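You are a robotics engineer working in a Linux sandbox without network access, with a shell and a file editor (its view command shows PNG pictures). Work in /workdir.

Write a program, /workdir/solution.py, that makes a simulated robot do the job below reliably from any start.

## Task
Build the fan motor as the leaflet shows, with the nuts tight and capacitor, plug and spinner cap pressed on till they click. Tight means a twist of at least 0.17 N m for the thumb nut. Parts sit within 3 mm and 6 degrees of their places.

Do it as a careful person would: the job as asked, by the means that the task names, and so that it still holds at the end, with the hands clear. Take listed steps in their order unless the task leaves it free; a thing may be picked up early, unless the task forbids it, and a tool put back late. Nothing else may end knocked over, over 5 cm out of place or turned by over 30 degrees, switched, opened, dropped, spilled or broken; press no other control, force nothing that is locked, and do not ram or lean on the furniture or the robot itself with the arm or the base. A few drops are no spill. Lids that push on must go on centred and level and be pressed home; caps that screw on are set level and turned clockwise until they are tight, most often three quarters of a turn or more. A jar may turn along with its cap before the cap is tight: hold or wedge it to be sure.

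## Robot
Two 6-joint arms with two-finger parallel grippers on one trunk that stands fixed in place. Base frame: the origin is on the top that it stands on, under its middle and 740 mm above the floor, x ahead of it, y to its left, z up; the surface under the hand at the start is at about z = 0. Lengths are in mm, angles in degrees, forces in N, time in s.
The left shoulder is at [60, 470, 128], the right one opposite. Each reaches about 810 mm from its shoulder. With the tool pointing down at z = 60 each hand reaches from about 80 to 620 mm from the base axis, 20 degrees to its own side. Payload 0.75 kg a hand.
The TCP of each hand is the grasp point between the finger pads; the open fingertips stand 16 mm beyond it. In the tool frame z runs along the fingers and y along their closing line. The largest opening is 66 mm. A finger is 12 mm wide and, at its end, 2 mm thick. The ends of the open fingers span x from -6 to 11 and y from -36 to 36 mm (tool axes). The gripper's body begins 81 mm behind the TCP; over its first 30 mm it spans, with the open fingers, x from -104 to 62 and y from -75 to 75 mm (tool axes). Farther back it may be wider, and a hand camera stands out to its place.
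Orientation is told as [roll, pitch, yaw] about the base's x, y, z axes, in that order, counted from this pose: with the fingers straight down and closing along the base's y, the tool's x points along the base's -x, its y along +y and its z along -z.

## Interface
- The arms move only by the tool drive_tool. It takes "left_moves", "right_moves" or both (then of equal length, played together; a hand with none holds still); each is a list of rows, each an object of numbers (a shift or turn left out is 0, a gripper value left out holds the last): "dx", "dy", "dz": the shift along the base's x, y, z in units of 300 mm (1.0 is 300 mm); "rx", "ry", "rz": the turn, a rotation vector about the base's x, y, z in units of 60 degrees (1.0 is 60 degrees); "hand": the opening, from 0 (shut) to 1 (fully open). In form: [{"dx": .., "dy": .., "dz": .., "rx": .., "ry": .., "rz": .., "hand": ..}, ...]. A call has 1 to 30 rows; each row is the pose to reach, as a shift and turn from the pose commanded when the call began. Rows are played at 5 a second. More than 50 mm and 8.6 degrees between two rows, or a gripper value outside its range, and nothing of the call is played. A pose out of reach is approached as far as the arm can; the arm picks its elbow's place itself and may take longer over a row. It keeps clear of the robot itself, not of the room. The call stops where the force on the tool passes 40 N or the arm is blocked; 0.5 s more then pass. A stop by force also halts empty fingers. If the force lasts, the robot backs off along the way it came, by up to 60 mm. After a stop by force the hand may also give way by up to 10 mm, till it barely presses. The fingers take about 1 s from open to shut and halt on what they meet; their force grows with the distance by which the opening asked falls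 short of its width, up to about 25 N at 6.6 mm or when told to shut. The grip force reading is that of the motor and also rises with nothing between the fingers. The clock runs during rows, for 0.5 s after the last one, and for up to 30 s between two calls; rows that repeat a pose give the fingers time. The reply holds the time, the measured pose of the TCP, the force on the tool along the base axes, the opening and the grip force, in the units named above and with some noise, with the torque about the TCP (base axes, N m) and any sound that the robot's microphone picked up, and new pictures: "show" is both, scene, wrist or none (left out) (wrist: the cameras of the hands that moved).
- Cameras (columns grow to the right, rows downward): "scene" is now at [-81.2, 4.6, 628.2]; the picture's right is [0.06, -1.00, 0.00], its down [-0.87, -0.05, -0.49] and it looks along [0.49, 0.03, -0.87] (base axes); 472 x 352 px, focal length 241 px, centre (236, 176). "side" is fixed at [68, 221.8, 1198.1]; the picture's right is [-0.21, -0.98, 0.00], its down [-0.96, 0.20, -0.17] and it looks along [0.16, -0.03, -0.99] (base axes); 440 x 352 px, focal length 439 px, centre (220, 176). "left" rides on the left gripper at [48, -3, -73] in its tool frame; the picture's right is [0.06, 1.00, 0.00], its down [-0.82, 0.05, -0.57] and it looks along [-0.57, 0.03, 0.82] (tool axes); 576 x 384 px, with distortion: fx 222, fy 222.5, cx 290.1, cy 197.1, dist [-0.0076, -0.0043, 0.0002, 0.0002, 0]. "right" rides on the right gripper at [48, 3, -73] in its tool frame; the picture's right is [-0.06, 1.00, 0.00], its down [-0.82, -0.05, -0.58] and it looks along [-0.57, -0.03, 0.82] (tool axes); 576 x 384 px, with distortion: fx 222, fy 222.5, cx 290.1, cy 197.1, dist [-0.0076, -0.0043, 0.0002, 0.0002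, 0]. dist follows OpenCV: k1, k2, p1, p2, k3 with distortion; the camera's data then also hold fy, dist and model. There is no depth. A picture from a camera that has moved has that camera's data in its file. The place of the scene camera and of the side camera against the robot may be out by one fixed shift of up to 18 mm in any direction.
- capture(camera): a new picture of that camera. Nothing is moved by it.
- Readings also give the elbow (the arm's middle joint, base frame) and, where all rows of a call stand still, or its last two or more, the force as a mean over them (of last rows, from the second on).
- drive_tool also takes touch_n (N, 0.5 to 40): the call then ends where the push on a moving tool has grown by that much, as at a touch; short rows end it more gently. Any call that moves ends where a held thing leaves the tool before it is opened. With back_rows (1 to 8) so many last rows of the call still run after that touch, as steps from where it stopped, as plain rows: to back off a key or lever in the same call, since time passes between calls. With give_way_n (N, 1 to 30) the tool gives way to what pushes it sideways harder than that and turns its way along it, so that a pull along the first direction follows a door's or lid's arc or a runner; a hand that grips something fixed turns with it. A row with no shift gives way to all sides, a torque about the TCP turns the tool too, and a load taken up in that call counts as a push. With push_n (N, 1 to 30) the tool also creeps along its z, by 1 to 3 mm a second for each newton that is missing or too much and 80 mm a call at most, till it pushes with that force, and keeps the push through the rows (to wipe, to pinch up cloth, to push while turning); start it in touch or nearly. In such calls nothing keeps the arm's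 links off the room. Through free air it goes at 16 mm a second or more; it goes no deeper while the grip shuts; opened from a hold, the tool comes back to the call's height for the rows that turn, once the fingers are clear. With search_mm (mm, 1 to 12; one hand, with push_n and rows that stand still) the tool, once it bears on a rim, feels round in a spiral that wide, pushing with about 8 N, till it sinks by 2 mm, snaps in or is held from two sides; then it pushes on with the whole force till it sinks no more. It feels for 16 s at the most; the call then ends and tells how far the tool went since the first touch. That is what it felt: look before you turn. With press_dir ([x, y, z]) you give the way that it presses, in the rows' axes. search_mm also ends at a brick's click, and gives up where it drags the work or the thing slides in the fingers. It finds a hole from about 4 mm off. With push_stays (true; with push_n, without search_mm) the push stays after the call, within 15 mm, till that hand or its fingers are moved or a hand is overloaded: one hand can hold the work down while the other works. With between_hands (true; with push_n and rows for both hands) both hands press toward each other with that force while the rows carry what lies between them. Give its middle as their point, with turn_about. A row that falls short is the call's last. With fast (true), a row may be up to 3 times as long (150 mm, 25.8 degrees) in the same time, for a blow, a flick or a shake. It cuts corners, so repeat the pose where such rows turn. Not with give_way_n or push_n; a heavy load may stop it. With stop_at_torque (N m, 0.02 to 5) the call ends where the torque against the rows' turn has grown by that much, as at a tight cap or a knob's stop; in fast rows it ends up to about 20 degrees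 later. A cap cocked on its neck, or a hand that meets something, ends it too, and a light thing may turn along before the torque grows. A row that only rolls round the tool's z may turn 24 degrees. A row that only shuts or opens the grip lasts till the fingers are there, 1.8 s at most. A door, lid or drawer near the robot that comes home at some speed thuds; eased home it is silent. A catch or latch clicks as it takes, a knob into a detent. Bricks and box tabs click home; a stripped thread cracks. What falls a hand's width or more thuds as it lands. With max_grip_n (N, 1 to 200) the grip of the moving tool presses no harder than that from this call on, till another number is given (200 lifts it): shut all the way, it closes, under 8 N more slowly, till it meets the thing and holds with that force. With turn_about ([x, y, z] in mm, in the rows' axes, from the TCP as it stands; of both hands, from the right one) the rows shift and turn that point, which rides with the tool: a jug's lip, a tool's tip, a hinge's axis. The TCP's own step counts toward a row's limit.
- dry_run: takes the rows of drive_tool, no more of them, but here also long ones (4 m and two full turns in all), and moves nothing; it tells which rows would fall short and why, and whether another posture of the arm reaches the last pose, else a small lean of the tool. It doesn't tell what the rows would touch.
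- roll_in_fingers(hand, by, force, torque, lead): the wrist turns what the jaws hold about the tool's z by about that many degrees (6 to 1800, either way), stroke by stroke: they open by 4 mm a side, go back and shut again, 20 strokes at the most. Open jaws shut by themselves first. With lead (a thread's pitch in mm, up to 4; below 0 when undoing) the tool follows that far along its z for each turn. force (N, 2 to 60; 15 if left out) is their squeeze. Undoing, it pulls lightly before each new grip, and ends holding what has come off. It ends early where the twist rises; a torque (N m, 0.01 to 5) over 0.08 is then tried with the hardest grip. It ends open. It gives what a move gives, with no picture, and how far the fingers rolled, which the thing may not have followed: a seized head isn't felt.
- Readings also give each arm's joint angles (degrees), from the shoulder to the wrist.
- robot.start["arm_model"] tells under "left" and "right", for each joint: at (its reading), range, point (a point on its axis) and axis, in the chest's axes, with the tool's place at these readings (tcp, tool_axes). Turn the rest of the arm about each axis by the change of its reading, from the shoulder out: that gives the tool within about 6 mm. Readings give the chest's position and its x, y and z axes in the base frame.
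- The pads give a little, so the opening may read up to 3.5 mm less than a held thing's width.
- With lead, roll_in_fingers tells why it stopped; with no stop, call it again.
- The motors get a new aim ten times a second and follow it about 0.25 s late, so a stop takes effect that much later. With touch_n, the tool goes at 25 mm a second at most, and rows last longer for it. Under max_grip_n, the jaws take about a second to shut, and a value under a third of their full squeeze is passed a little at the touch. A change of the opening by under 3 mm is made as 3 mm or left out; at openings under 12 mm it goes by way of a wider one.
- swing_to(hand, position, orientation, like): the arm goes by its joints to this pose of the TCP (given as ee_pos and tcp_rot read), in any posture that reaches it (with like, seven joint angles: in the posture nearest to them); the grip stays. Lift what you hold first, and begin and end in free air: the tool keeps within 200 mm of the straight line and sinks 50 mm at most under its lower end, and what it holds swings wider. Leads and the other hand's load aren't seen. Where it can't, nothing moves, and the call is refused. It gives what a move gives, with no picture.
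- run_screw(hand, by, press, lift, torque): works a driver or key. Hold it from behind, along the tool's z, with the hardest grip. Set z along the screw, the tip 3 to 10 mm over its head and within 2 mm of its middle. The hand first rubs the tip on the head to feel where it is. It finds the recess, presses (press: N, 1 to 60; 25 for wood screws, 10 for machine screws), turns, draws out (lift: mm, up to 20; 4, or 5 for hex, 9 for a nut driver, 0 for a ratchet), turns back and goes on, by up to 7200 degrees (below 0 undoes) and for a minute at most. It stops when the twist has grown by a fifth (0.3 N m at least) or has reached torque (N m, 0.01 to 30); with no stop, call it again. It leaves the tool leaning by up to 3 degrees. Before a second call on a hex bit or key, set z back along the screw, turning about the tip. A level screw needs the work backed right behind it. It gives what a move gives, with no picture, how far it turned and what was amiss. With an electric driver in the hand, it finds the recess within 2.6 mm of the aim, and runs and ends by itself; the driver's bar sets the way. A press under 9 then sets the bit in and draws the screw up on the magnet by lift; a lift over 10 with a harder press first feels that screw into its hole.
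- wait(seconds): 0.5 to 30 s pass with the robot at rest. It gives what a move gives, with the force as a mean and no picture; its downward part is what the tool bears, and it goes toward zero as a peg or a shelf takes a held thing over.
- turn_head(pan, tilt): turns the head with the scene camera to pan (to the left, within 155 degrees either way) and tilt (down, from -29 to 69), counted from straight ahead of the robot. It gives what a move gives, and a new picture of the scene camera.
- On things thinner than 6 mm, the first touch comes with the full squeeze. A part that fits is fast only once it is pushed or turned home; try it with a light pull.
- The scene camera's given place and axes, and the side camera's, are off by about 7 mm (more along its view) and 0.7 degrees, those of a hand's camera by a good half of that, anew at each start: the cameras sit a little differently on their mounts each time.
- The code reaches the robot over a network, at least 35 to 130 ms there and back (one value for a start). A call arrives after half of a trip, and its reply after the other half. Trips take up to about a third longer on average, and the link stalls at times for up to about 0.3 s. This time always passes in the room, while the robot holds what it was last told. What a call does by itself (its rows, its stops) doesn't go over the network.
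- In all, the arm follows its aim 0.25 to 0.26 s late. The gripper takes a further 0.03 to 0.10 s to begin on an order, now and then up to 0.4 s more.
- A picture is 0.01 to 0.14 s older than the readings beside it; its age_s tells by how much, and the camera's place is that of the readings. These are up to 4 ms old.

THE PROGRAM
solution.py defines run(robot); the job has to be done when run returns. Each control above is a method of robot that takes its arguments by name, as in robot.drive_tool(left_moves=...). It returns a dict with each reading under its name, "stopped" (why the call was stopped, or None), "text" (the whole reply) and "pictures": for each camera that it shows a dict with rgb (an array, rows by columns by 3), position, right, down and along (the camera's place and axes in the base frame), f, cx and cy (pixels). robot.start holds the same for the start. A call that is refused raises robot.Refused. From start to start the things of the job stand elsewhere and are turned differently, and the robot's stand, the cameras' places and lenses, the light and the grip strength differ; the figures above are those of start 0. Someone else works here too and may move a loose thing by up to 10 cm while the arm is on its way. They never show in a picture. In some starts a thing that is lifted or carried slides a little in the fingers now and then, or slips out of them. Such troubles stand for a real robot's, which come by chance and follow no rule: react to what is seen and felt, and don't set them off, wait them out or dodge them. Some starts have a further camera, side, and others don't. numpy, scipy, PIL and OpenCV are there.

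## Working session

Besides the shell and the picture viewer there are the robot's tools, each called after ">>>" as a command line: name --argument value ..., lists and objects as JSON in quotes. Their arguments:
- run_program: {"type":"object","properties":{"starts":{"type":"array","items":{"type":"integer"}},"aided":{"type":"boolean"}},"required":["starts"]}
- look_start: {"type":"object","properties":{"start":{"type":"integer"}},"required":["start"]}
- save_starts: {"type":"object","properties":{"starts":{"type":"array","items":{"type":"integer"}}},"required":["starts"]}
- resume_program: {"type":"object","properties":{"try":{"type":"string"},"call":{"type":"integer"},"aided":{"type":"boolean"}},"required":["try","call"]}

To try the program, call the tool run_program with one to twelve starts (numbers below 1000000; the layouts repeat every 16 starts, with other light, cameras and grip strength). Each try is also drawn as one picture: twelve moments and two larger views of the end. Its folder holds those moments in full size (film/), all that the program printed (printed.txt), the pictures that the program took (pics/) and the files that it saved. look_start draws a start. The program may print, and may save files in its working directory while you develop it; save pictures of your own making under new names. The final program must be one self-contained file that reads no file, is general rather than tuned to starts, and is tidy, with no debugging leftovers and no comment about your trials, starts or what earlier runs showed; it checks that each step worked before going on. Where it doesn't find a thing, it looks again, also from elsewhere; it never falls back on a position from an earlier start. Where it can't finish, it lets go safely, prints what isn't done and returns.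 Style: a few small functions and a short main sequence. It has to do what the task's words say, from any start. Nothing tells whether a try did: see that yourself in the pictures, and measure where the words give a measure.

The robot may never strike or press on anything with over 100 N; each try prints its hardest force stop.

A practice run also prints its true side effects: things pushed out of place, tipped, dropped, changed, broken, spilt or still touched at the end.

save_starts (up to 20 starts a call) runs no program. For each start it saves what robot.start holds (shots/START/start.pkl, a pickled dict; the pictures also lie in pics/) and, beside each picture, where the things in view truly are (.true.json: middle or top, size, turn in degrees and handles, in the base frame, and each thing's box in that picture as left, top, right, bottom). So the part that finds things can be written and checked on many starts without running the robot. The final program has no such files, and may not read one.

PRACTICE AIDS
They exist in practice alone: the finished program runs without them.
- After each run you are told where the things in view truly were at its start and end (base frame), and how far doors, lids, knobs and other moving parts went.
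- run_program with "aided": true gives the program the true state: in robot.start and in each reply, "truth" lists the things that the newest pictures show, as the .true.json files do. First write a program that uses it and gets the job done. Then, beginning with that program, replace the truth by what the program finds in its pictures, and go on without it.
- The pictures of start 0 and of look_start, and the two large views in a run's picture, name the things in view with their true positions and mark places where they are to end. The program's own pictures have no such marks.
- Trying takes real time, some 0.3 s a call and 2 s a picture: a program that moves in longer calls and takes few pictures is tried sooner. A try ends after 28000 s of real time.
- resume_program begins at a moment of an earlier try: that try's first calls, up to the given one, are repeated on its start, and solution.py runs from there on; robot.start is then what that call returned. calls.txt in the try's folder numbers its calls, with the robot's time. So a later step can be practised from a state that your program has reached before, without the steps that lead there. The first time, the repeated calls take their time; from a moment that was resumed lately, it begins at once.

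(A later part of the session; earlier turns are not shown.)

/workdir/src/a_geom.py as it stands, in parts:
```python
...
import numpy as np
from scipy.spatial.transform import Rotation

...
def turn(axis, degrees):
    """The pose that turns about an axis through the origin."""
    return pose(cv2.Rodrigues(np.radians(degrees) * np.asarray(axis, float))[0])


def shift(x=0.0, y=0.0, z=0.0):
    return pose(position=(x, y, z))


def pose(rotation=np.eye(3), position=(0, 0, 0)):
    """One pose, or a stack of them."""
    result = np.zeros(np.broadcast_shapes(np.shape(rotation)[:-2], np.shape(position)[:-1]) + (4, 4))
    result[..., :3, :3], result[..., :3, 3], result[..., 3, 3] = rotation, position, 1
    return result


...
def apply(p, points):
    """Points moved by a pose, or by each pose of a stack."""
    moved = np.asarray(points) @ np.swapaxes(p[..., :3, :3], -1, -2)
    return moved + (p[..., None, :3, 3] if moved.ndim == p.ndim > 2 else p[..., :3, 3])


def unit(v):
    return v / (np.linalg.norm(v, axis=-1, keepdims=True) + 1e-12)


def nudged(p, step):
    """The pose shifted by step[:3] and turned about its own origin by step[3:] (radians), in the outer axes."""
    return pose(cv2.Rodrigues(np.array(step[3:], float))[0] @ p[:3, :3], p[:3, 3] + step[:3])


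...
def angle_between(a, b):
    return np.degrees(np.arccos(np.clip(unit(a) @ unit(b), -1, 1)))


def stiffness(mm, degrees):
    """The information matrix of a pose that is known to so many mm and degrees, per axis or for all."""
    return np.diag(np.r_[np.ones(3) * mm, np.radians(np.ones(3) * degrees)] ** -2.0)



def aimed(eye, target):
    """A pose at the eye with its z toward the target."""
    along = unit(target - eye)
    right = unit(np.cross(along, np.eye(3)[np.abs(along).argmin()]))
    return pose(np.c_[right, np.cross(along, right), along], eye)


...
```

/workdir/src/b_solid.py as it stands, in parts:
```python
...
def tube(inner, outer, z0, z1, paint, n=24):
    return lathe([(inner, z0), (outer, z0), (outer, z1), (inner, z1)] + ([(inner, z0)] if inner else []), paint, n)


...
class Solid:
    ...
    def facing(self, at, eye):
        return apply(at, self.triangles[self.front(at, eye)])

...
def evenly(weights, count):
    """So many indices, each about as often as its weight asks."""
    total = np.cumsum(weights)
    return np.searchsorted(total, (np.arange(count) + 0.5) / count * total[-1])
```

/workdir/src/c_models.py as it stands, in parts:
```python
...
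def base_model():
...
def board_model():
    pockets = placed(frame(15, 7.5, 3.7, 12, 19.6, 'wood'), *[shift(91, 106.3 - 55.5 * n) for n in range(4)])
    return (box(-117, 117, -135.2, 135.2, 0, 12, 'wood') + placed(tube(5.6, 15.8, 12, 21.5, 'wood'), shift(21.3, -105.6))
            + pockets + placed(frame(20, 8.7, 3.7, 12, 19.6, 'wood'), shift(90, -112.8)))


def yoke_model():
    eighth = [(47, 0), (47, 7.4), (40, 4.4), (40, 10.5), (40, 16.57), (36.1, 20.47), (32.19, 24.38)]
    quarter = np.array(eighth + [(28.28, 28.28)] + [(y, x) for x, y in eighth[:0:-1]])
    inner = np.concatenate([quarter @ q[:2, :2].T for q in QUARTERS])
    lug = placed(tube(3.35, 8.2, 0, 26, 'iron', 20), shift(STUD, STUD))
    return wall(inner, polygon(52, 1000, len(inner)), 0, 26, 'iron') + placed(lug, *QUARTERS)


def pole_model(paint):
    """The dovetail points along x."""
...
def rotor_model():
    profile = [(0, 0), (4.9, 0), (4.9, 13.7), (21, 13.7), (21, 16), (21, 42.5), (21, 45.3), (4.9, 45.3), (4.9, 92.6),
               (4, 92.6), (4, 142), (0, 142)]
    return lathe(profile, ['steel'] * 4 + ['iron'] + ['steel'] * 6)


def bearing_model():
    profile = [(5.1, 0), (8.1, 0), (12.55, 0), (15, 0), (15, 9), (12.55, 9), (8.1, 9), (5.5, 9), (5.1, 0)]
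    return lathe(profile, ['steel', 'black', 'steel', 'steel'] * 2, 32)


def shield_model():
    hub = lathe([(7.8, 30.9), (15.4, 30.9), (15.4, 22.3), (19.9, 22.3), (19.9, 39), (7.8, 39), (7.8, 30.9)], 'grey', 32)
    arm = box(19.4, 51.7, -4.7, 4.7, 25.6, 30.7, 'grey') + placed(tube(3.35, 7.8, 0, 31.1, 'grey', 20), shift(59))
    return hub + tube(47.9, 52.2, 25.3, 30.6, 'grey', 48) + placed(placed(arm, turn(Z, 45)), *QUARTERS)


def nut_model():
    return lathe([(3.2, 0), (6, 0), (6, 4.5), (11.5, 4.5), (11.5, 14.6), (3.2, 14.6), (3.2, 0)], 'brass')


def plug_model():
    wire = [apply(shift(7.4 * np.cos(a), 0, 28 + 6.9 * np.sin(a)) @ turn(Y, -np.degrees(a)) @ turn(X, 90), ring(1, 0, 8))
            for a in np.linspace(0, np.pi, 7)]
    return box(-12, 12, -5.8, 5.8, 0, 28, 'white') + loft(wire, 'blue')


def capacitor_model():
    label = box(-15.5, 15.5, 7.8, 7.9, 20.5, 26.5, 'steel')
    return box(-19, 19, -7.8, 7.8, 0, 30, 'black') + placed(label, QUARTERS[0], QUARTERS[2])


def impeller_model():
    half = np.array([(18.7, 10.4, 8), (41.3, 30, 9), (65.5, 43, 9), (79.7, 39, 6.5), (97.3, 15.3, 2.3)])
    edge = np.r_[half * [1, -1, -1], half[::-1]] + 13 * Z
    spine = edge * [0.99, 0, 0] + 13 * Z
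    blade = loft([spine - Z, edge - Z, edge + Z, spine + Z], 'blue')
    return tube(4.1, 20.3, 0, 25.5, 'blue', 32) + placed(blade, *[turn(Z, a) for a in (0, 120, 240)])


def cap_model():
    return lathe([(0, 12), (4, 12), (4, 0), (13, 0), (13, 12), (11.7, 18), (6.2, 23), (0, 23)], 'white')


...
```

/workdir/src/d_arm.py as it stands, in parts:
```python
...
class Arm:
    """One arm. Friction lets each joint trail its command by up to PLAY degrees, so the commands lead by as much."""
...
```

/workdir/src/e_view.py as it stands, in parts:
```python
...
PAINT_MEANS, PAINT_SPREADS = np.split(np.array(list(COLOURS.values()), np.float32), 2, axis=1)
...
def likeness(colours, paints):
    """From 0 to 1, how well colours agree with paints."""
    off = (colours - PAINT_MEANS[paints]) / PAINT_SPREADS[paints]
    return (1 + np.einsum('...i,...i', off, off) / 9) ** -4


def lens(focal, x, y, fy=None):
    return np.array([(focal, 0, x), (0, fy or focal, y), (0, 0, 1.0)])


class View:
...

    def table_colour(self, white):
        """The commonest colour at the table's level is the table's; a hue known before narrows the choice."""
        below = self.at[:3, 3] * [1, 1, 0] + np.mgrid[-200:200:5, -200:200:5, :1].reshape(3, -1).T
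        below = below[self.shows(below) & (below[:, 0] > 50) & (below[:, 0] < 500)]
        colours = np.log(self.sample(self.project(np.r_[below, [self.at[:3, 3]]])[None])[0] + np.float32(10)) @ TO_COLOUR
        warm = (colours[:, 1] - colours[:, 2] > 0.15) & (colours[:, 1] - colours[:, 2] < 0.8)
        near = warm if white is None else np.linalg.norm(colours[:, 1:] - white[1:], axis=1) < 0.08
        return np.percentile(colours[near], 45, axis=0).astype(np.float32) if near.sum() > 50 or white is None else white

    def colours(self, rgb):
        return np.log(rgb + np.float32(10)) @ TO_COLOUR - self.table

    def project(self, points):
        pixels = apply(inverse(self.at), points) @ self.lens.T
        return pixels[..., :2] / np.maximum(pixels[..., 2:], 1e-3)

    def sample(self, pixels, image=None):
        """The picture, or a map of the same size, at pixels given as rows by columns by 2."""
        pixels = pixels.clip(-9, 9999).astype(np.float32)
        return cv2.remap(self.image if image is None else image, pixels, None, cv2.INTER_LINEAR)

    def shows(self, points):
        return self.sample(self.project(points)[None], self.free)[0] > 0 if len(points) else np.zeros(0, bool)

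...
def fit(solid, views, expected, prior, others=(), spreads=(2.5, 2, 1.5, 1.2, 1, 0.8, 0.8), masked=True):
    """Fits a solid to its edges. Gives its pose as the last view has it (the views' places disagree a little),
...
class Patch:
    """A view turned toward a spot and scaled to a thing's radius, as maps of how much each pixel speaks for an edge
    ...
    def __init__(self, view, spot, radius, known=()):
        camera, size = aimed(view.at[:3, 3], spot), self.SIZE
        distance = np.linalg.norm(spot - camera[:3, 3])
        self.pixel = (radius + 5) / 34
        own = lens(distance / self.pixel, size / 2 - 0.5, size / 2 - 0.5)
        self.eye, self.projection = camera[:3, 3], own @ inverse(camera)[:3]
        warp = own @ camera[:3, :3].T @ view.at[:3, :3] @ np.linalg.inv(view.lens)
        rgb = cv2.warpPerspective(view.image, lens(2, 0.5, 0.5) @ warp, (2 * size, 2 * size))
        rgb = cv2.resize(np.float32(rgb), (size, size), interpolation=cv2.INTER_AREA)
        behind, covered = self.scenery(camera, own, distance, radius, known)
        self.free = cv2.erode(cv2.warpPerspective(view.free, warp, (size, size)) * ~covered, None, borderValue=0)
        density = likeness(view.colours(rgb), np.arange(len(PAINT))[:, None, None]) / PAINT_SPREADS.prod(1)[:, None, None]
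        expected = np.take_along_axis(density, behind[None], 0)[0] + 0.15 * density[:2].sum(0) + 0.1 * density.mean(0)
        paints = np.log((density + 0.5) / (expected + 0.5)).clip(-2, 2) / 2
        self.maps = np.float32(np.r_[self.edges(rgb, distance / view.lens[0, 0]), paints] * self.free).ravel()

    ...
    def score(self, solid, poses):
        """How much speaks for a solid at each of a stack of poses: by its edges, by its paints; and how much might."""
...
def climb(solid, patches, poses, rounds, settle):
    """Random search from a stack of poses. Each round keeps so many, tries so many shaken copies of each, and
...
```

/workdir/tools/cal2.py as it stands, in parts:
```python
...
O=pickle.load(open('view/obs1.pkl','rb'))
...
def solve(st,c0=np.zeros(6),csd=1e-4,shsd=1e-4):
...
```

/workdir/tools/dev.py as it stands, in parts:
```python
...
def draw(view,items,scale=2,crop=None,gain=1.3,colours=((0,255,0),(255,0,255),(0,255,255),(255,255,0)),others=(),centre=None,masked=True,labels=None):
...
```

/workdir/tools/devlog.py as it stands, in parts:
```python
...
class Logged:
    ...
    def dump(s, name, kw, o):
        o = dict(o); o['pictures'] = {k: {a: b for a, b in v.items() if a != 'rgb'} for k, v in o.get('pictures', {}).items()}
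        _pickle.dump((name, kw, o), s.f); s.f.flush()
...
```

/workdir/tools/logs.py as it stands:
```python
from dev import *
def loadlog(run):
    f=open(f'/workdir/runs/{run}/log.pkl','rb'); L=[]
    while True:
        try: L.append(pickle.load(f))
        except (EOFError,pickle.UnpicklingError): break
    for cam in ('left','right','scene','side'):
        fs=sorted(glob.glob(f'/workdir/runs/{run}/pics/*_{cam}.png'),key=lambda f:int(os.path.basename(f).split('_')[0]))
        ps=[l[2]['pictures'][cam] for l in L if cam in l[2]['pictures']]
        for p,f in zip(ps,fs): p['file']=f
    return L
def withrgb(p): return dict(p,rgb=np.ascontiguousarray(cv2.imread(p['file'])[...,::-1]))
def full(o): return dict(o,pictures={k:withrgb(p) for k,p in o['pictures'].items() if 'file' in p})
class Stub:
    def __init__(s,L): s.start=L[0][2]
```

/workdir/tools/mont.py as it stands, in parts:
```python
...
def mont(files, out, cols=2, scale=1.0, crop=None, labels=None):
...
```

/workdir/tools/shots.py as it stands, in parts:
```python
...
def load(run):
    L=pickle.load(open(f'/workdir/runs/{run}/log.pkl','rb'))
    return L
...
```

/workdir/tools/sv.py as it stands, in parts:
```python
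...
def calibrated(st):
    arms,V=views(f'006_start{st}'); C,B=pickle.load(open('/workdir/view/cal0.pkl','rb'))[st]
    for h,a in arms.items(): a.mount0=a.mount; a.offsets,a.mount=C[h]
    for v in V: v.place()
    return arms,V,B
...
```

```bash
cd /workdir; cat >> src/c_models.py <<'E'


class Kind(Solid):
    """A kind of thing. It looks the same after so many turns about its axis, and some kinds upside down as well.
    It can rest with each of the given directions pointing down."""

    def __init__(self, name, skins, turns=1, flips=False, rests=(-Z,), spacing=1.5):
        super().__init__(skins, spacing)
        self.name, self.round = name, turns == ROUND
        over = shift(*self.middle * Z) @ turn(X, 180) @ shift(*-self.middle * Z)
        self.alike = np.array([turn(Z, 360 * n / turns) @ p for p in (np.eye(4), over)[:1 + flips] for n in range(turns)])
        self.rests = [onto(np.asarray(down), -Z) for down in rests]
        self.hull = np.r_[self.corners[ConvexHull(self.corners).vertices], self.points[evenly(np.ones(len(self.points)), 40)]]


ROUND = 24
BASE = Kind('base', base_model(), spacing=3)
BOARD = Kind('board', board_model(), spacing=3)
BEARING = Kind('bearing', bearing_model(), ROUND, True, (-Z, X))
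YOKE = Kind('stator yoke', yoke_model(), 4, True, spacing=2)
RED_POLE = Kind('red pole', pole_model('red'), rests=(-Z, Z, X, -X, Y, -Y))
YELLOW_POLE = Kind('yellow pole', pole_model('yellow'), rests=(-Z, Z, X, -X, Y, -Y))
ROTOR = Kind('rotor', rotor_model(), ROUND, rests=(-Z, X), spacing=2)
SPACER = Kind('spacer', tube(5.2, 9, 0, 14, 'brass'), ROUND, True, (-Z, X))
SHIELD = Kind('end shield', shield_model(), 4, rests=(-Z, Z), spacing=2)
NUT = Kind('thumb nut', nut_model(), ROUND, rests=(-Z, Z, X))
PLUG = Kind('plug', plug_model(), 2, rests=(-Z, X, Y))
CAPACITOR = Kind('capacitor', capacitor_model(), 2, rests=(-Z, Z, X, Y))
COLLAR = Kind('drive collar', tube(4.3, 11, 0, 10, 'black'), ROUND, True, (-Z, X))
IMPELLER = Kind('impeller', impeller_model(), 3, True, spacing=3)
CAP = Kind('spinner cap', cap_model(), ROUND, rests=(-Z, Z, X))
E
python3 - <<'E'
s=open('/workdir/src/a_geom.py').read().replace('from scipy.spatial.transform','from scipy.spatial import ConvexHull\nfrom scipy.spatial.transform')
s+='''

def onto(a, b):
    """The shortest turn that brings one direction onto another."""
    axis = np.cross(a, b)
    return turn(unit(axis) if np.linalg.norm(axis) > 1e-6 else aimed(0 * a, a)[:3, 0], angle_between(a, b))
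'''
open('/workdir/src/a_geom.py','w').write(s)
E
cat > src/f_find.py <<'E'


# ---------------------------------------------------------------- finding things

class Relief:
    """How high things stand over each spot of the table."""
    CELL, CORNER, SHAPE = 1.5, np.array([-150, -630]), np.array([600, 980])

    def __init__(self, things, heights=None):
        self.heights = np.zeros(self.SHAPE, np.float32)
        triangles = [solid.facing(at, at[:3, 3] + 1e6 * Z) for solid, at in things]
        triangles = np.concatenate(triangles + [np.zeros((0, 3, 3))])
        corners = np.int32(((triangles[..., :2] - self.CORNER) / self.CELL - 0.5)[..., ::-1] * 16)
        tops = triangles[..., 2].max(axis=1)
        for index in tops.argsort():
            cv2.fillConvexPoly(self.heights, corners[index], tops[index], shift=4)
        self.heights, self.grown = np.maximum(self.heights, 0 if heights is None else heights), {}

    def under(self, points, margin=0):
        """The greatest height within a margin of each point; the least one, for a margin below 0."""
        if margin not in self.grown:
            size = 2 * int(round(abs(margin) / self.CELL)) + 1
            disc = cv2.getStructuringElement(cv2.MORPH_ELLIPSE, (size, size))
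            self.grown[margin] = (cv2.dilate if margin > 0 else cv2.erode)(self.heights, disc)
        cells = ((points[..., :2] - self.CORNER) / self.CELL).astype(np.int32).clip(0, self.SHAPE - 1)
        return self.grown[margin][cells[..., 0], cells[..., 1]]

    def settle(self, kind, poses, free=0.0):
        """The poses, each raised or lowered till it lies within so many mm of resting."""
        points = apply(poses, kind.hull)
        low, high = (np.max(self.under(points, margin) - points[..., 2], axis=-1) for margin in (-3, 3 if free else -3))
        return pose(poses[..., :3, :3], poses[..., :3, 3] + np.clip(0, low - free, high + free)[..., None] * Z)


class Hints:
    """For each paint, where over the table all views agree that it is."""
    STEP, LEVELS = 3, (7, 18, 36)

    def __init__(self, views, ground, low, high):
        self.grid = np.stack(np.meshgrid(*map(np.arange, low, high, [self.STEP] * 2), 0, indexing='ij'), -1)[:, :, 0] * 1.0
        floor = ground.under(self.grid, -15)[..., None].clip(0, 12) * Z
        self.maps = np.array([self.agreement(views, self.grid + floor + level * Z) for level in self.LEVELS])

    def agreement(self, views, points):
        total, weights = np.zeros((len(PAINT),) + points.shape[:2], np.float32), np.full(points.shape[:2], 1e-3, np.float32)
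        for view in views:
            pixels, rays = view.project(points), view.at[:3, 3] - points
            weight = view.sample(pixels, view.free) * np.float32(unit(rays)[..., 2] * 250 / np.linalg.norm(rays, axis=2)) ** 2
            seen = weight > 0.1
            density = paint_density(view.colours(view.sample(pixels)[seen]))
            total[:, seen] += weight[seen] * np.sqrt(density / (density.sum(axis=0) + 3 * density[:2].sum(axis=0) + 0.3))
            weights[seen] += weight[seen]
        return (total / (weights + 0.1)) ** 2

    def spots(self, paints, radius, taken):
        """Places with much of these paints within a radius, the likeliest first, outside what is taken."""
        heat = self.maps[:, [PAINT[name] for name in paints]].sum(axis=1).max(axis=0) * (taken.under(self.grid, 3) < 12.5)
        heat = cv2.GaussianBlur(heat, (0, 0), radius / 2 / self.STEP, borderType=cv2.BORDER_CONSTANT)
        while heat.max() > 0.03:
            spot = self.grid[np.unravel_index(heat.argmax(), heat.shape)]
            yield spot, heat.max()
            heat[np.linalg.norm(self.grid - spot, axis=2) < 1.5 * radius] = 0


def best_views(views, spot, radius, count):
    """The views that show a spot largest and freest, from differing directions."""
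    around = spot + radius * 0.7 * DIRECTIONS[::7]
    rays = np.array([view.at[:3, 3] - spot for view in views])
    merit = np.array([view.shows(around).mean() for view in views]) ** 2 / np.linalg.norm(rays, axis=1)
    chosen, least = [], max(merit.max() / 5, 1e-4)
    while len(chosen) < count and merit.max() > least:
        chosen.append(merit.argmax())
        merit *= (np.linalg.norm(unit(rays) - unit(rays[chosen[-1]]), axis=1) / 0.4).clip(0, 1)
    return [views[index] for index in chosen[::-1]]


Find = collections.namedtuple('Find', 'kind at quality')


def recognise(kind, views, spot, ground, known):
    """The pose near a spot in which a kind of thing best explains the views: at rest, or else leaning."""
    centre = spot * [1, 1, 0] + (ground.under(spot, -3) + min(kind.radius * 0.6, kind.middle[2])) * Z
    views = best_views(views, centre, kind.radius, 3)
    patches = [Patch(view, centre, kind.radius + 4, known) for view in views]
    finds, size = [Find(kind, pose(position=spot), 0)], kind.radius
    count = 5000 // min(len(kind.alike), 4)
    for leaning in (False, True)[:bool(views) * (1 + (size < 40))]:
        yaws = Rotation.from_rotvec(RANDOM.uniform(0, 2 * np.pi, (count, 1)) * Z).as_matrix()
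        rotations = (Rotation.random(count, RANDOM).as_matrix() if leaning else
                     yaws @ np.array(kind.rests)[RANDOM.integers(len(kind.rests), size=count), :3, :3])
        middles = spot + RANDOM.normal(size=(count, 3)) * (size / 5 + 1) * [1, 1, 0]
        tilt = np.array([leaning, leaning, 1])
        rounds = [(keep, copies, size * mm, degrees * tilt) for keep, copies, mm, degrees in
                  ((60, 16, 0.1, 10), (24, 24, 0.06, 6), (8, 30, 0.035, 3.5), (3, 30, 0.02, 2))]
        poses = climb(kind, patches, ground.settle(kind, pose(rotations, middles - rotations @ kind.middle)), rounds,
                      lambda tried: ground.settle(kind, tried, 1.5))
        prior = stiffness((4, 4, 2), (8, 8, 8) if leaning else (1, 1, 8))
        fitted = fit(kind, views, poses[0], prior, known, (2, 1.5, 1.2, 1))
        edges, paints, possible = sum(patch.score(kind, fitted.at[None])[0] for patch in patches)
        finds.append(Find(kind, fitted.at, fitted.share + (edges + paints) / (possible + 100) - 0.04 * leaning))
        DBG.append((kind.name, leaning, fitted.share, edges / (possible + 100), paints / (possible + 100), possible))
    return max(finds, key=lambda find: find.quality)
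DBG=[]
E
python3 - <<'E'
s=open('/workdir/src/e_view.py').read()
s=s.replace('''def lens(''','''def paint_density(colours):
    """How likely each paint is to show these colours, with the paints along the first axis."""
    paints = np.arange(len(PAINT)).reshape((-1,) + (1,) * (colours.ndim - 1))
    return likeness(colours, paints) / PAINT_SPREADS.prod(axis=1)[paints]


def lens(''')
s=s.replace("likeness(view.colours(rgb), np.arange(len(PAINT))[:, None, None]) / PAINT_SPREADS.prod(1)[:, None, None]","paint_density(view.colours(rgb))")
open('/workdir/src/e_view.py','w').write(s)
E
cat > tools/cal3.py <<'E'
from cal2 import *
out={}
for st in O:
    x,R,sd=solve(st); L=loadlog(f'006_start{st}'); C={}
    for h,o in (('left',0),('right',12)): a=Arm(Stub(L),h); C[h]=(np.degrees(x[o:o+6]),nudged(a.mount,x[o+6:o+12]))
    out[st]=(C,[nudged(O[st][1+k],np.r_[x[24+3*k:26+3*k],0,0,0,x[26+3*k]]) for k in (0,1)])
pickle.dump(out,open('view/cal1.pkl','wb'))
E
python3 tools/cal3.py; sed -i 's#view/cal0.pkl#view/cal1.pkl#' tools/sv.py
cat >> tools/sv.py <<'E'
def truth(st):
    T={}
    for f in glob.glob(f'/workdir/shots/{st}/pics/*.true.json'):
        for t in json.load(open(f))['things']: T[(t['name'],tuple(t['centre']))]=t
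    return list(T.values())
E
cat > tools/det1.py <<'E'
from sv import *
GROUPS=[(('blue',),60,{IMPELLER:1}),(('iron','black'),45,{YOKE:1}),(('grey','steel','white'),45,{SHIELD:1}),(('red',),14,{RED_POLE:2}),(('brass','yellow'),10,{YELLOW_POLE:2,NUT:4,SPACER:1}),
 (('grey','steel','iron'),18,{ROTOR:1}),(('white','grey','steel'),11,{BEARING:2,PLUG:1,CAP:1}),(('black',),10,{CAPACITOR:1,COLLAR:1})]
def run(st,verbose):
    arms,V,(B,P)=calibrated(st); V=[v for v in V if v.gap>60]; known=[(BASE,B),(BOARD,P)]; ground=Relief(known); T=truth(st)
    t=time.time(); H=Hints(V,ground,(50,-400),(560,680)); t1=time.time()-t; out=[]
    for paints,radius,kinds in GROUPS:
        F=[]; n=sum(kinds.values())
        for k,(spot,heat) in zip(range(n+3),H.spots(paints,radius,Relief(known))):
            DBG.clear(); fs=sorted([recognise(kind,V,spot,ground,known) for kind in kinds],key=lambda f:-f.quality); f=fs[0]; c=apply(f.at,f.kind.middle)
            near=min(T,key=lambda t:np.linalg.norm(t['centre']-c)); F.append(f)
            if verbose: print(f"{spot[:2]} h{heat:.2f} {f.kind.name:12s} q{f.quality:.2f} next {fs[1].quality if len(fs)>1 else 0:.2f} tilt {angle_between(f.at[:3,2],Z):3.0f} |",(near['name'][:9],near['tilt'],(c-near['centre']).round(1)) if np.linalg.norm(near['centre']-c)<15 else '','|',[np.round(d[2:5],2) for d in DBG if d[0]==f.kind.name])
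        for kind,cnt in kinds.items():
            for f in sorted([f for f in F if f.kind is kind],key=lambda f:-f.quality)[:cnt]: known.append((f.kind,f.at)); out.append(f)
    print(st,'time',round(t1,1),round(time.time()-t,1)); return V,out,known,H
if __name__=='__main__':
    V,out,known,H=run(int(sys.argv[1]),True)
    mont([draw(v,[(f.kind,f.at)],scale=3*40/max(40,f.kind.radius*1.3),crop=max(40,f.kind.radius*1.3)*2,centre=apply(f.at,f.kind.middle),gain=1.1) for f in out for v in best_views(V,apply(f.at,f.kind.middle),f.kind.radius,2)],'view/m.png',8)
E
python3 tools/det1.py 0
```

```text
[383. 506.] h0.47 impeller     q1.04 next 0.00 tilt   1 |  | [array([0.58, 0.2 , 0.25])]
[356. 593.] h0.39 impeller     q1.02 next 0.00 tilt   1 |  | [array([0.57, 0.21, 0.24])]
[461. 551.] h0.29 impeller     q1.04 next 0.00 tilt   1 |  | [array([0.57, 0.22, 0.26])]
[521. -58.] h0.09 impeller     q0.11 next 0.00 tilt   1 |  | [array([ 0.15,  0.07, -0.11])]
[ 95. 398.] h0.39 stator yoke  q0.08 next 0.00 tilt   0 |  | [array([ 0.06, -0.21,  0.23])]
[137. 452.] h0.33 stator yoke  q0.09 next 0.00 tilt   0 |  | [array([ 0.06, -0.2 ,  0.23])]
[518.  23.] h0.31 stator yoke  q0.40 next 0.00 tilt   1 |  | [array([0.23, 0.01, 0.16])]
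[  92. -379.] h0.29 stator yoke  q0.17 next 0.00 tilt   0 |  | [array([ 0.1 , -0.14,  0.21])]
[512. 119.] h0.56 end shield   q0.27 next 0.00 tilt 180 |  | [array([ 0.16, -0.02,  0.12])]
[518. 221.] h0.53 end shield   q0.35 next 0.00 tilt 180 |  | [array([ 0.23, -0.01,  0.13])]
[518. 290.] h0.43 end shield   q0.32 next 0.00 tilt 180 |  | [array([ 0.2 , -0.02,  0.14])]
[407. 284.] h0.36 end shield   q0.86 next 0.00 tilt   1 | ('front end', 0, array([ 1.6, -1.7,  1.9])) | [array([0.5 , 0.28, 0.09])]
[452. 149.] h0.55 red pole     q0.56 next 0.00 tilt   0 | ('red wound', 0, array([ 2. , -1.6, -1.6])) | [array([0.36, 0.12, 0.08]), array([0.36, 0.11, 0.08])]
[173. -88.] h0.50 red pole     q0.64 next 0.00 tilt   1 | ('red wound', 0, array([ 1.3, -1.6,  0.6])) | [array([0.37, 0.17, 0.11]), array([0.35, 0.17, 0.1 ])]
[470. 137.] h0.18 red pole     q0.46 next 0.00 tilt 180 | ('red wound', 0, array([ 1.6, -1.7, -0.7])) | [array([0.26, 0.1 , 0.1 ]), array([ 0.18, -0.01,  0.08])]
[ 173. -109.] h0.17 red pole     q0.64 next 0.00 tilt   1 | ('red wound', 0, array([ 1.4, -1.5,  0.6])) | [array([0.37, 0.16, 0.11]), array([0.31, 0.11, 0.09])]
[437. 134.] h0.17 red pole     q0.50 next 0.00 tilt   1 | ('red wound', 0, array([ 1.9, -1.4, -0.7])) | [array([0.26, 0.1 , 0.1 ]), array([0.34, 0.1 , 0.1 ])]
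[140. 134.] h0.80 thumb nut    q1.15 next 0.73 tilt   1 | ('thumb nut', 0, array([ 1.2, -0.4, -0.9])) | [array([0.58, 0.18, 0.38]), array([0.59, 0.18, 0.38])]
[158.  17.] h0.77 yellow pole  q0.65 next 0.38 tilt   1 | ('yellow wo', 0, array([ 1.7, -1.2, -0. ])) | [array([0.42, 0.16, 0.07]), array([0.42, 0.17, 0.07])]
[ 320. -334.] h0.76 yellow pole  q0.64 next 0.38 tilt   1 | ('yellow wo', 0, array([ 1.1, -2. ,  0.5])) | [array([0.36, 0.19, 0.09]), array([0.36, 0.19, 0.09])]
[248. 137.] h0.67 thumb nut    q1.04 next 0.79 tilt   0 | ('thumb nut', 0, array([ 1.9, -1.5, -1.1])) | [array([0.54, 0.16, 0.35]), array([0.55, 0.16, 0.34])]
[206. 137.] h0.65 thumb nut    q0.96 next 0.56 tilt   1 | ('thumb nut', 0, array([ 1.8, -1. , -1.4])) | [array([0.49, 0.16, 0.3 ]), array([0.52, 0.16, 0.3 ])]
[173.  77.] h0.63 thumb nut    q0.75 next 0.52 tilt   0 | ('thumb nut', 0, array([ 1.2, -0.9, -2. ])) | [array([0.47, 0.12, 0.16]), array([0.47, 0.12, 0.15])]
[ 323. -349.] h0.57 yellow pole  q0.64 next 0.46 tilt   1 | ('yellow wo', 0, array([ 1.2, -2.4, -0.2])) | [array([0.36, 0.19, 0.09]), array([0.29, 0.13, 0.07])]
[ 311. -322.] h0.53 yellow pole  q0.63 next 0.38 tilt   1 | ('yellow wo', 0, array([ 0.6, -2.1,  0.5])) | [array([0.36, 0.18, 0.09]), array([0.37, 0.18, 0.08])]
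[170.   8.] h0.52 yellow pole  q0.65 next 0.32 tilt   1 | ('yellow wo', 0, array([ 1.6, -1.2,  0. ])) | [array([0.42, 0.16, 0.06]), array([0.3 , 0.15, 0.02])]
[254.  74.] h0.49 spacer       q0.88 next 0.41 tilt 174 | ('brass spa', 0, array([ 2.2, -0.6, -1.3])) | [array([0.5 , 0.18, 0.19]), array([0.52, 0.18, 0.21])]
[ 137. -157.] h0.53 rotor        q0.14 next 0.00 tilt   0 |  | [array([ 0.15,  0.01, -0.02])]
[506. 185.] h0.51 rotor        q0.57 next 0.00 tilt  89 |  | [array([0.35, 0.1 , 0.12])]
[500. 113.] h0.48 rotor        q0.50 next 0.00 tilt  90 |  | [array([0.28, 0.07, 0.14])]
[ 494. -217.] h0.46 rotor        q0.65 next 0.00 tilt   0 | ('rotor', 0, array([ 2.3, -2.2, -3.3])) | [array([ 0.5 ,  0.19, -0.05])]
[503. 116.] h0.67 spinner cap  q0.74 next 0.57 tilt  62 |  | [array([ 0.22, -0.04,  0.4 ]), array([0.29, 0.08, 0.41])]
[497.  98.] h0.65 spinner cap  q0.82 next 0.63 tilt  44 |  | [array([ 0.19, -0.02,  0.4 ]), array([0.37, 0.07, 0.42])]
[497.  80.] h0.64 spinner cap  q0.73 next 0.63 tilt  63 |  | [array([0.26, 0.02, 0.39]), array([0.34, 0.05, 0.37])]
[515. 128.] h0.64 spinner cap  q0.69 next 0.62 tilt  64 |  | [array([ 0.26, -0.04,  0.43]), array([0.31, 0.01, 0.41])]
[506. 191.] h0.63 bearing      q0.78 next 0.63 tilt 126 |  | [array([0.35, 0.02, 0.17]), array([0.51, 0.14, 0.17])]
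[515. 104.] h0.63 spinner cap  q0.76 next 0.63 tilt  43 |  | [array([ 0.28, -0.02,  0.43]), array([0.34, 0.03, 0.43])]
[515.  83.] h0.63 spinner cap  q0.68 next 0.65 tilt  90 |  | [array([0.27, 0.01, 0.39]), array([0.29, 0.04, 0.37])]
[356.  62.] h0.41 drive collar q0.50 next 0.29 tilt  90 |  | [array([ 0.25, -0.05,  0.3 ]), array([ 0.28, -0.08,  0.29])]
[353. 188.] h0.40 drive collar q0.41 next 0.22 tilt  42 |  | [array([ 0.18, -0.1 ,  0.31]), array([ 0.23, -0.1 ,  0.32])]
[287.  65.] h0.38 drive collar q0.34 next 0.33 tilt   0 |  | [array([ 0.18, -0.11,  0.27]), array([ 0.17, -0.13,  0.3 ])]
[257.  95.] h0.36 capacitor    q0.31 next 0.27 tilt  90 |  | [array([ 0.15, -0.05,  0.22]), array([ 0.19, -0.04,  0.2 ])]
[290. 188.] h0.34 drive collar q0.50 next 0.31 tilt   0 |  | [array([ 0.25, -0.06,  0.31]), array([ 0.21, -0.08,  0.34])]
0 time 1.7 49.5
```

```bash
cd /workdir; python3 - <<'E'
s=open('/workdir/src/f_find.py').read()
i=s.index('class Hints'); j=s.index('def best_views')
s=s[:i]+'''def disc(radius):
    return cv2.getStructuringElement(cv2.MORPH_ELLIPSE, (2 * int(round(radius)) + 1,) * 2)


class Hints:
    """What the views agree on about a rectangle of the table, apart from the known things: where each paint is,
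    and where anything at all stands."""
    STEP, LEVELS = 3, (2, 12, 34)

    def __init__(self, views, known, low, high):
        self.grid = np.stack(np.meshgrid(*map(np.arange, low, high, [self.STEP] * 2), 0, indexing='ij'), -1)[:, :, 0] * 1.0
        floor = self.grid + Relief(known).under(self.grid)[..., None].clip(0, 12) * Z
        usual = np.ones((len(PAINT),) + floor.shape[:2], np.float32)
        usual[:2], usual[PAINT['plate']] = 4, np.where(floor[..., 2] == 10, 8, 0.3)
        masks = [view.without(known) for view in views]
        layers = [self.agreement(views, masks, floor + level * Z, usual) for level in self.LEVELS]
        self.maps = np.array([shares for shares, _ in layers])
        self.occupied = cv2.morphologyEx(np.uint8(layers[0][1] < 0.45), cv2.MORPH_CLOSE, disc(1))
        self.bulky = cv2.morphologyEx(cv2.morphologyEx(self.occupied, cv2.MORPH_CLOSE, disc(2)), cv2.MORPH_OPEN, disc(11))

    def agreement(self, views, masks, points, usual):
        """The share of each paint at the points, and how bare each point looks in the view that shows it barest."""
        total, weights, bare = np.zeros_like(usual), np.zeros_like(usual[0]), np.zeros_like(usual[0])
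        for view, mask in zip(views, masks):
            pixels, rays = view.project(points), view.at[:3, 3] - points
            weight = view.sample(pixels, mask) * np.float32(rays[..., 2] * 250 / np.einsum('...i,...i', rays, rays)) ** 2
            seen, shares = weight > 0.12, np.zeros_like(usual)
            density = paint_density(view.colours(view.sample(pixels)[seen])) * usual[:, seen]
            shares[:, seen] = density / (density.sum(axis=0) + 0.3)
            total, weights = total + weight * np.sqrt(shares), weights + weight * seen
            bare = np.maximum(bare, cv2.blur(np.sum(shares * (usual > 1), axis=0), (2, 2)))
        return (total / (weights + 0.05)) ** 2, np.where(cv2.erode(weights, disc(1)) > 0, bare, 1)

    def forget(self, kind, at):
        footprint = Relief([(kind, at)]).under(self.grid, 4.5) > 0
        self.maps[:, :, footprint], self.occupied[footprint] = 0, 0

    def spots(self, paints, inner, outer):
        """Places with these paints in a ring around them and little beside it, the likeliest first."""
        radius = np.hypot(*np.mgrid[-outer - 12:outer + 13:self.STEP, -outer - 12:outer + 13:self.STEP])
        band, beside = (inner <= radius) & (radius <= outer), np.abs(radius - (inner + outer) / 2) < (outer - inner) / 2 + 12
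        kernel = band / band.sum() - 0.6 * (beside & ~band) / (beside & ~band).sum()
        allowed = 1.0 - cv2.dilate(self.bulky, disc(1)) * (outer < 60)
        while True:
            heat = self.maps[:, [PAINT[name] for name in paints]].sum(axis=1).max(axis=0)
            heat = cv2.filter2D(heat, -1, kernel, borderType=cv2.BORDER_REPLICATE) * allowed
            if heat.max() < 0.03:
                return
            spot = self.grid[np.unravel_index(heat.argmax(), heat.shape)]
            allowed[np.linalg.norm(self.grid - spot, axis=2) < outer + 6] = 0
            yield spot, heat.max()


'''+s[j:]
s=s.replace('''            size = 2 * int(round(abs(margin) / self.CELL)) + 1
            disc = cv2.getStructuringElement(cv2.MORPH_ELLIPSE, (size, size))
            self.grown[margin] = (cv2.dilate if margin > 0 else cv2.erode)(self.heights, disc)
''','''            self.grown[margin] = (cv2.dilate if margin > 0 else cv2.erode)(self.heights, disc(abs(margin) / self.CELL))
''')
s=s.replace('''        DBG.append(''','''        if finds[-1].quality > SURE:
            break
        DBG.append(''').replace("Find = collections","SURE = 0.85\nFind = collections")
s=s.replace('''        if finds[-1].quality > SURE:
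            break
        DBG.append((kind.name, leaning, fitted.share, edges / (possible + 100), paints / (possible + 100), possible))
''','''        DBG.append((kind.name, leaning, fitted.share, edges / (possible + 100), paints / (possible + 100), possible))
        if not 0.2 < finds[-1].quality < SURE:
            break
''')
open('/workdir/src/f_find.py','w').write(s)
s=open('/workdir/src/e_view.py').read()
s=s.replace('''    def table_colour(self''','''    def without(self, things):
        """The free part of the picture, less what shows things higher than the board."""
        mask = self.free.copy()
        for solid, at in things:
            triangles = solid.facing(at, self.at[:3, 3])
            triangles = triangles[(triangles[..., 2].max(axis=1) > 12.5) | (solid not in (BASE, BOARD))]
            for corners in np.rint(self.project(triangles).clip(-3000, 3000)).astype(np.int32):
                cv2.fillConvexPoly(mask, corners, 0)
        return cv2.erode(mask, None)

    def table_colour(self''')
open('/workdir/src/e_view.py','w').write(s)
E
cat > tools/det1.py <<'E'
from sv import *
GROUPS=[(('blue',),0,84,{IMPELLER:1}),(('iron','black','grey'),39,54,{YOKE:1}),(('grey','steel','white'),45,54,{SHIELD:1}),(('red','copper'),0,12,{RED_POLE:2}),(('brass','yellow'),0,9,{YELLOW_POLE:2,NUT:4,SPACER:1}),
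 (('grey','steel','iron','white'),0,18,{ROTOR:1}),(('white','grey','steel','black'),0,12,{BEARING:2,PLUG:1,CAP:1}),(('black','iron','grey'),0,12,{CAPACITOR:1,COLLAR:1})]
def run(st,verbose):
    arms,V,(B,P)=calibrated(st); V=[v for v in V if v.gap>60]; known=[(BASE,B),(BOARD,P)]; ground=Relief(known); T=truth(st)
    t=time.time(); H=Hints(V,known,(20,-420),(640,720)); t1=time.time()-t; out=[]; H.occ0=H.occupied.copy()
    for paints,inner,outer,kinds in GROUPS:
        F=[]; n=sum(kinds.values())
        for k,(spot,heat) in zip(range(n+5),H.spots(paints,inner,outer)):
            DBG.clear(); fs=sorted([recognise(kind,V,spot,ground,known) for kind in kinds],key=lambda f:-f.quality); f=fs[0]; c=apply(f.at,f.kind.middle)
            near=min(T,key=lambda t:np.linalg.norm(t['centre']-c))
            if any(np.linalg.norm(apply(g.at,g.kind.middle)-c)<12 and g.quality>f.quality-.02 for g in F): continue
            F=[g for g in F if np.linalg.norm(apply(g.at,g.kind.middle)-c)>=12]+[f]
            if f.quality>.6: H.forget(f.kind,f.at)
            if verbose: print(f"{spot[:2]} h{heat:.2f} {f.kind.name:12s} q{f.quality:.2f} next {fs[1].quality if len(fs)>1 else 0:.2f} tilt {angle_between(f.at[:3,2],Z):3.0f} |",(near['name'][:9],near['tilt'],(c-near['centre']).round(1)) if np.linalg.norm(near['centre']-c)<15 else '','|',*[np.round(d[2:5],2) for d in DBG if d[0]==f.kind.name])
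            if all(sum(g.kind is kind and g.quality>.6 for g in F)>=cnt for kind,cnt in kinds.items()): break
        for kind,cnt in kinds.items():
            for f in sorted([f for f in F if f.kind is kind],key=lambda f:-f.quality)[:cnt]: known.append((f.kind,f.at)); out.append(f); H.forget(f.kind,f.at)
    print(st,'time',round(t1,1),round(time.time()-t,1)); return V,out,known,H
if __name__=='__main__':
    V,out,known,H=run(int(sys.argv[1]),True)
    ims=[draw(v,[(f.kind,f.at)],scale=3*40/max(40,f.kind.radius*1.3),crop=max(40,f.kind.radius*1.3)*2,centre=apply(f.at,f.kind.middle),gain=1.1) for f in out for v in best_views(V,apply(f.at,f.kind.middle),f.kind.radius,2)]
    mont(ims,'view/m.png',8)
    cv2.imwrite('view/h.png',cv2.resize(np.dstack([H.occ0*255,H.occupied*255,H.bulky*255])[::-1,::-1],None,fx=2,fy=2))
E
python3 tools/det1.py 0
```

```text
[377. 543.] h0.35 impeller     q1.00 next 0.00 tilt   1 |  | [0.57 0.2  0.24]
[188. 282.] h0.25 stator yoke  q0.53 next 0.00 tilt   0 | ('stator yo', 0, array([ 1.9, -1.1, -0.2])) | [ 0.43  0.11 -0.01]
[542.  39.] h0.22 stator yoke  q0.42 next 0.00 tilt   0 |  | [0.25 0.   0.16]
[377. 228.] h0.20 stator yoke  q0.21 next 0.00 tilt   0 | ('front end', 0, array([10. ,  1.2, -7.3])) | [0.19 0.02 0.  ]
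[539. -27.] h0.19 stator yoke  q0.39 next 0.00 tilt   1 |  | [0.25 0.01 0.14]
[527. 141.] h0.18 stator yoke  q0.28 next 0.00 tilt   1 |  | [ 0.16 -0.04  0.16]
[347. 114.] h0.18 stator yoke  q0.22 next 0.00 tilt   1 |  | [ 0.18  0.07 -0.03]
[533. 261.] h0.28 end shield   q0.37 next 0.00 tilt 180 |  | [0.24 0.   0.13]
[530. 162.] h0.28 end shield   q0.29 next 0.00 tilt 180 |  | [ 0.16 -0.    0.13]
[533. 102.] h0.26 end shield   q0.30 next 0.00 tilt 179 |  | [ 0.18 -0.02  0.14]
[605. 132.] h0.23 end shield   q0.24 next 0.00 tilt   0 |  | [ 0.16 -0.01  0.09]
[458. 252.] h0.21 end shield   q0.25 next 0.00 tilt   1 |  | [0.19 0.02 0.04]
[401. 282.] h0.20 end shield   q0.87 next 0.00 tilt   1 | ('front end', 0, array([ 1.6, -1.7,  1.9])) | [0.5  0.28 0.09]
[452. 147.] h0.64 red pole     q0.45 next 0.00 tilt 180 | ('red wound', 0, array([ 1.7, -1.4, -1.1])) | [0.28 0.11 0.06] [0.28 0.11 0.06]
[176. -84.] h0.59 red pole     q0.64 next 0.00 tilt   1 | ('red wound', 0, array([ 1.3, -1.7,  0.4])) | [0.37 0.17 0.11] [0.37 0.16 0.11]
[ 317. -315.] h0.41 red pole     q0.38 next 0.00 tilt 180 | ('yellow wo', 0, array([ 0.6, -2.1, -0.9])) | [ 0.24  0.17 -0.03] [ 0.22  0.14 -0.03]
[638. 147.] h0.13 red pole     q0.05 next 0.00 tilt 179 |  | [ 0.16 -0.04 -0.07]
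[140. 135.] h0.71 thumb nut    q1.14 next 0.71 tilt   0 | ('thumb nut', 0, array([ 1.2, -1.1, -1.3])) | [0.58 0.17 0.39]
[251. 135.] h0.65 thumb nut    q1.07 next 0.80 tilt   0 | ('thumb nut', 0, array([ 1.9, -1.1, -1.5])) | [0.57 0.15 0.35]
[ 320. -336.] h0.62 yellow pole  q0.61 next 0.40 tilt   1 | ('yellow wo', 0, array([ 0.6, -2.1,  0.3])) | [0.36 0.18 0.07] [0.37 0.18 0.07]
[206. 135.] h0.62 thumb nut    q0.95 next 0.57 tilt   1 | ('thumb nut', 0, array([ 1.8, -1. , -1.3])) | [0.49 0.16 0.3 ]
[158.  18.] h0.62 yellow pole  q0.65 next 0.38 tilt   1 | ('yellow wo', 0, array([ 1.6, -1.2,  0.1])) | [0.43 0.16 0.06] [0.42 0.16 0.06]
[254.  72.] h0.60 spacer       q0.86 next 0.42 tilt   1 | ('brass spa', 0, array([ 2.3, -1. , -1.6])) | [0.5  0.18 0.18]
[173.  78.] h0.59 thumb nut    q0.75 next 0.49 tilt   0 | ('thumb nut', 0, array([ 1.2, -0.9, -1.8])) | [0.47 0.12 0.16] [0.47 0.12 0.14]
[ 137. -159.] h0.54 rotor        q0.13 next 0.00 tilt   0 |  | [ 0.16  0.01 -0.03]
[ 491. -219.] h0.51 rotor        q0.65 next 0.00 tilt   0 | ('rotor', 0, array([ 2.4, -2.8, -3.3])) | [ 0.49  0.19 -0.04]
[302. 189.] h0.53 bearing      q0.38 next 0.34 tilt  91 |  | [0.23 0.04 0.02] [ 0.42  0.05 -0.05]
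[ 236. -288.] h0.51 plug         q0.82 next 0.60 tilt 127 |  | [0.31 0.07 0.01] [0.53 0.2  0.13]
[ 368. -246.] h0.50 spinner cap  q0.62 next 0.37 tilt   0 |  | [0.49 0.11 0.02] [ 0.42  0.12 -0.02]
[335.  60.] h0.48 bearing      q0.16 next 0.15 tilt  90 |  | [ 0.22 -0.02 -0.05]
[347. 186.] h0.46 plug         q0.08 next 0.07 tilt   0 |  | [ 0.16 -0.1   0.03]
[377. 153.] h0.45 bearing      q0.31 next 0.19 tilt  91 |  | [ 0.25 -0.02  0.08] [ 0.22 -0.03  0.04]
[263. 105.] h0.44 bearing      q0.22 next 0.14 tilt  91 |  | [ 0.32  0.02 -0.12] [ 0.29 -0.05 -0.04]
[377. 105.] h0.42 plug         q0.11 next 0.10 tilt  90 |  | [ 0.16 -0.04 -0.  ]
[ 482. -300.] h0.57 drive collar q0.64 next 0.00 tilt   0 | ('drive col', 0, array([ 0.6, -1.9, -0.5])) | [0.4  0.19 0.05] [0.4  0.17 0.05]
[347. 186.] h0.51 drive collar q0.39 next 0.15 tilt 139 |  | [ 0.18 -0.11  0.31] [ 0.2  -0.09  0.32]
[335.  60.] h0.49 drive collar q0.39 next 0.37 tilt  90 |  | [ 0.26 -0.06  0.19] [ 0.27 -0.1   0.21]
[ 137. -165.] h0.47 capacitor    q0.75 next 0.59 tilt  89 |  | [0.41 0.17 0.16] [0.41 0.17 0.18]
0 time 1.8 33.6
```

```bash
cd /workdir; python3 - <<'E'
import sys; sys.path.insert(0,'/workdir/tools')
from sv import *
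arms,V,(B,P)=calibrated(0); V=[v for v in V if v.gap>60]; known=[(BASE,B),(BOARD,P)]
H=Hints(V,known,(20,-420),(640,720))
a=np.dstack([H.occupied*255,H.occupied*0,H.bulky*255])[::-1,::-1]
g=lambda n:np.uint8(255*H.maps[:,[PAINT[k] for k in n]].sum(1).max(0).clip(0,1))[::-1,::-1]
b=np.dstack([g(['white','grey','steel']),g(['black']),g(['iron'])])
m=V[1].without(known)
c=V[1].image[...,::-1]*(0.5+0.5*m[...,None])
mont([cv2.resize(a,None,fx=2,fy=2),cv2.resize(b,None,fx=2,fy=2),np.uint8(c)[::-1,::-1]]+[np.uint8(v.image[...,::-1]*(0.5+0.5*v.free[...,None])+40)[::-1,::-1] for v in views('006_start0')[1][12:13]],'view/m.png',2)
E
```

```text
(no output)
```

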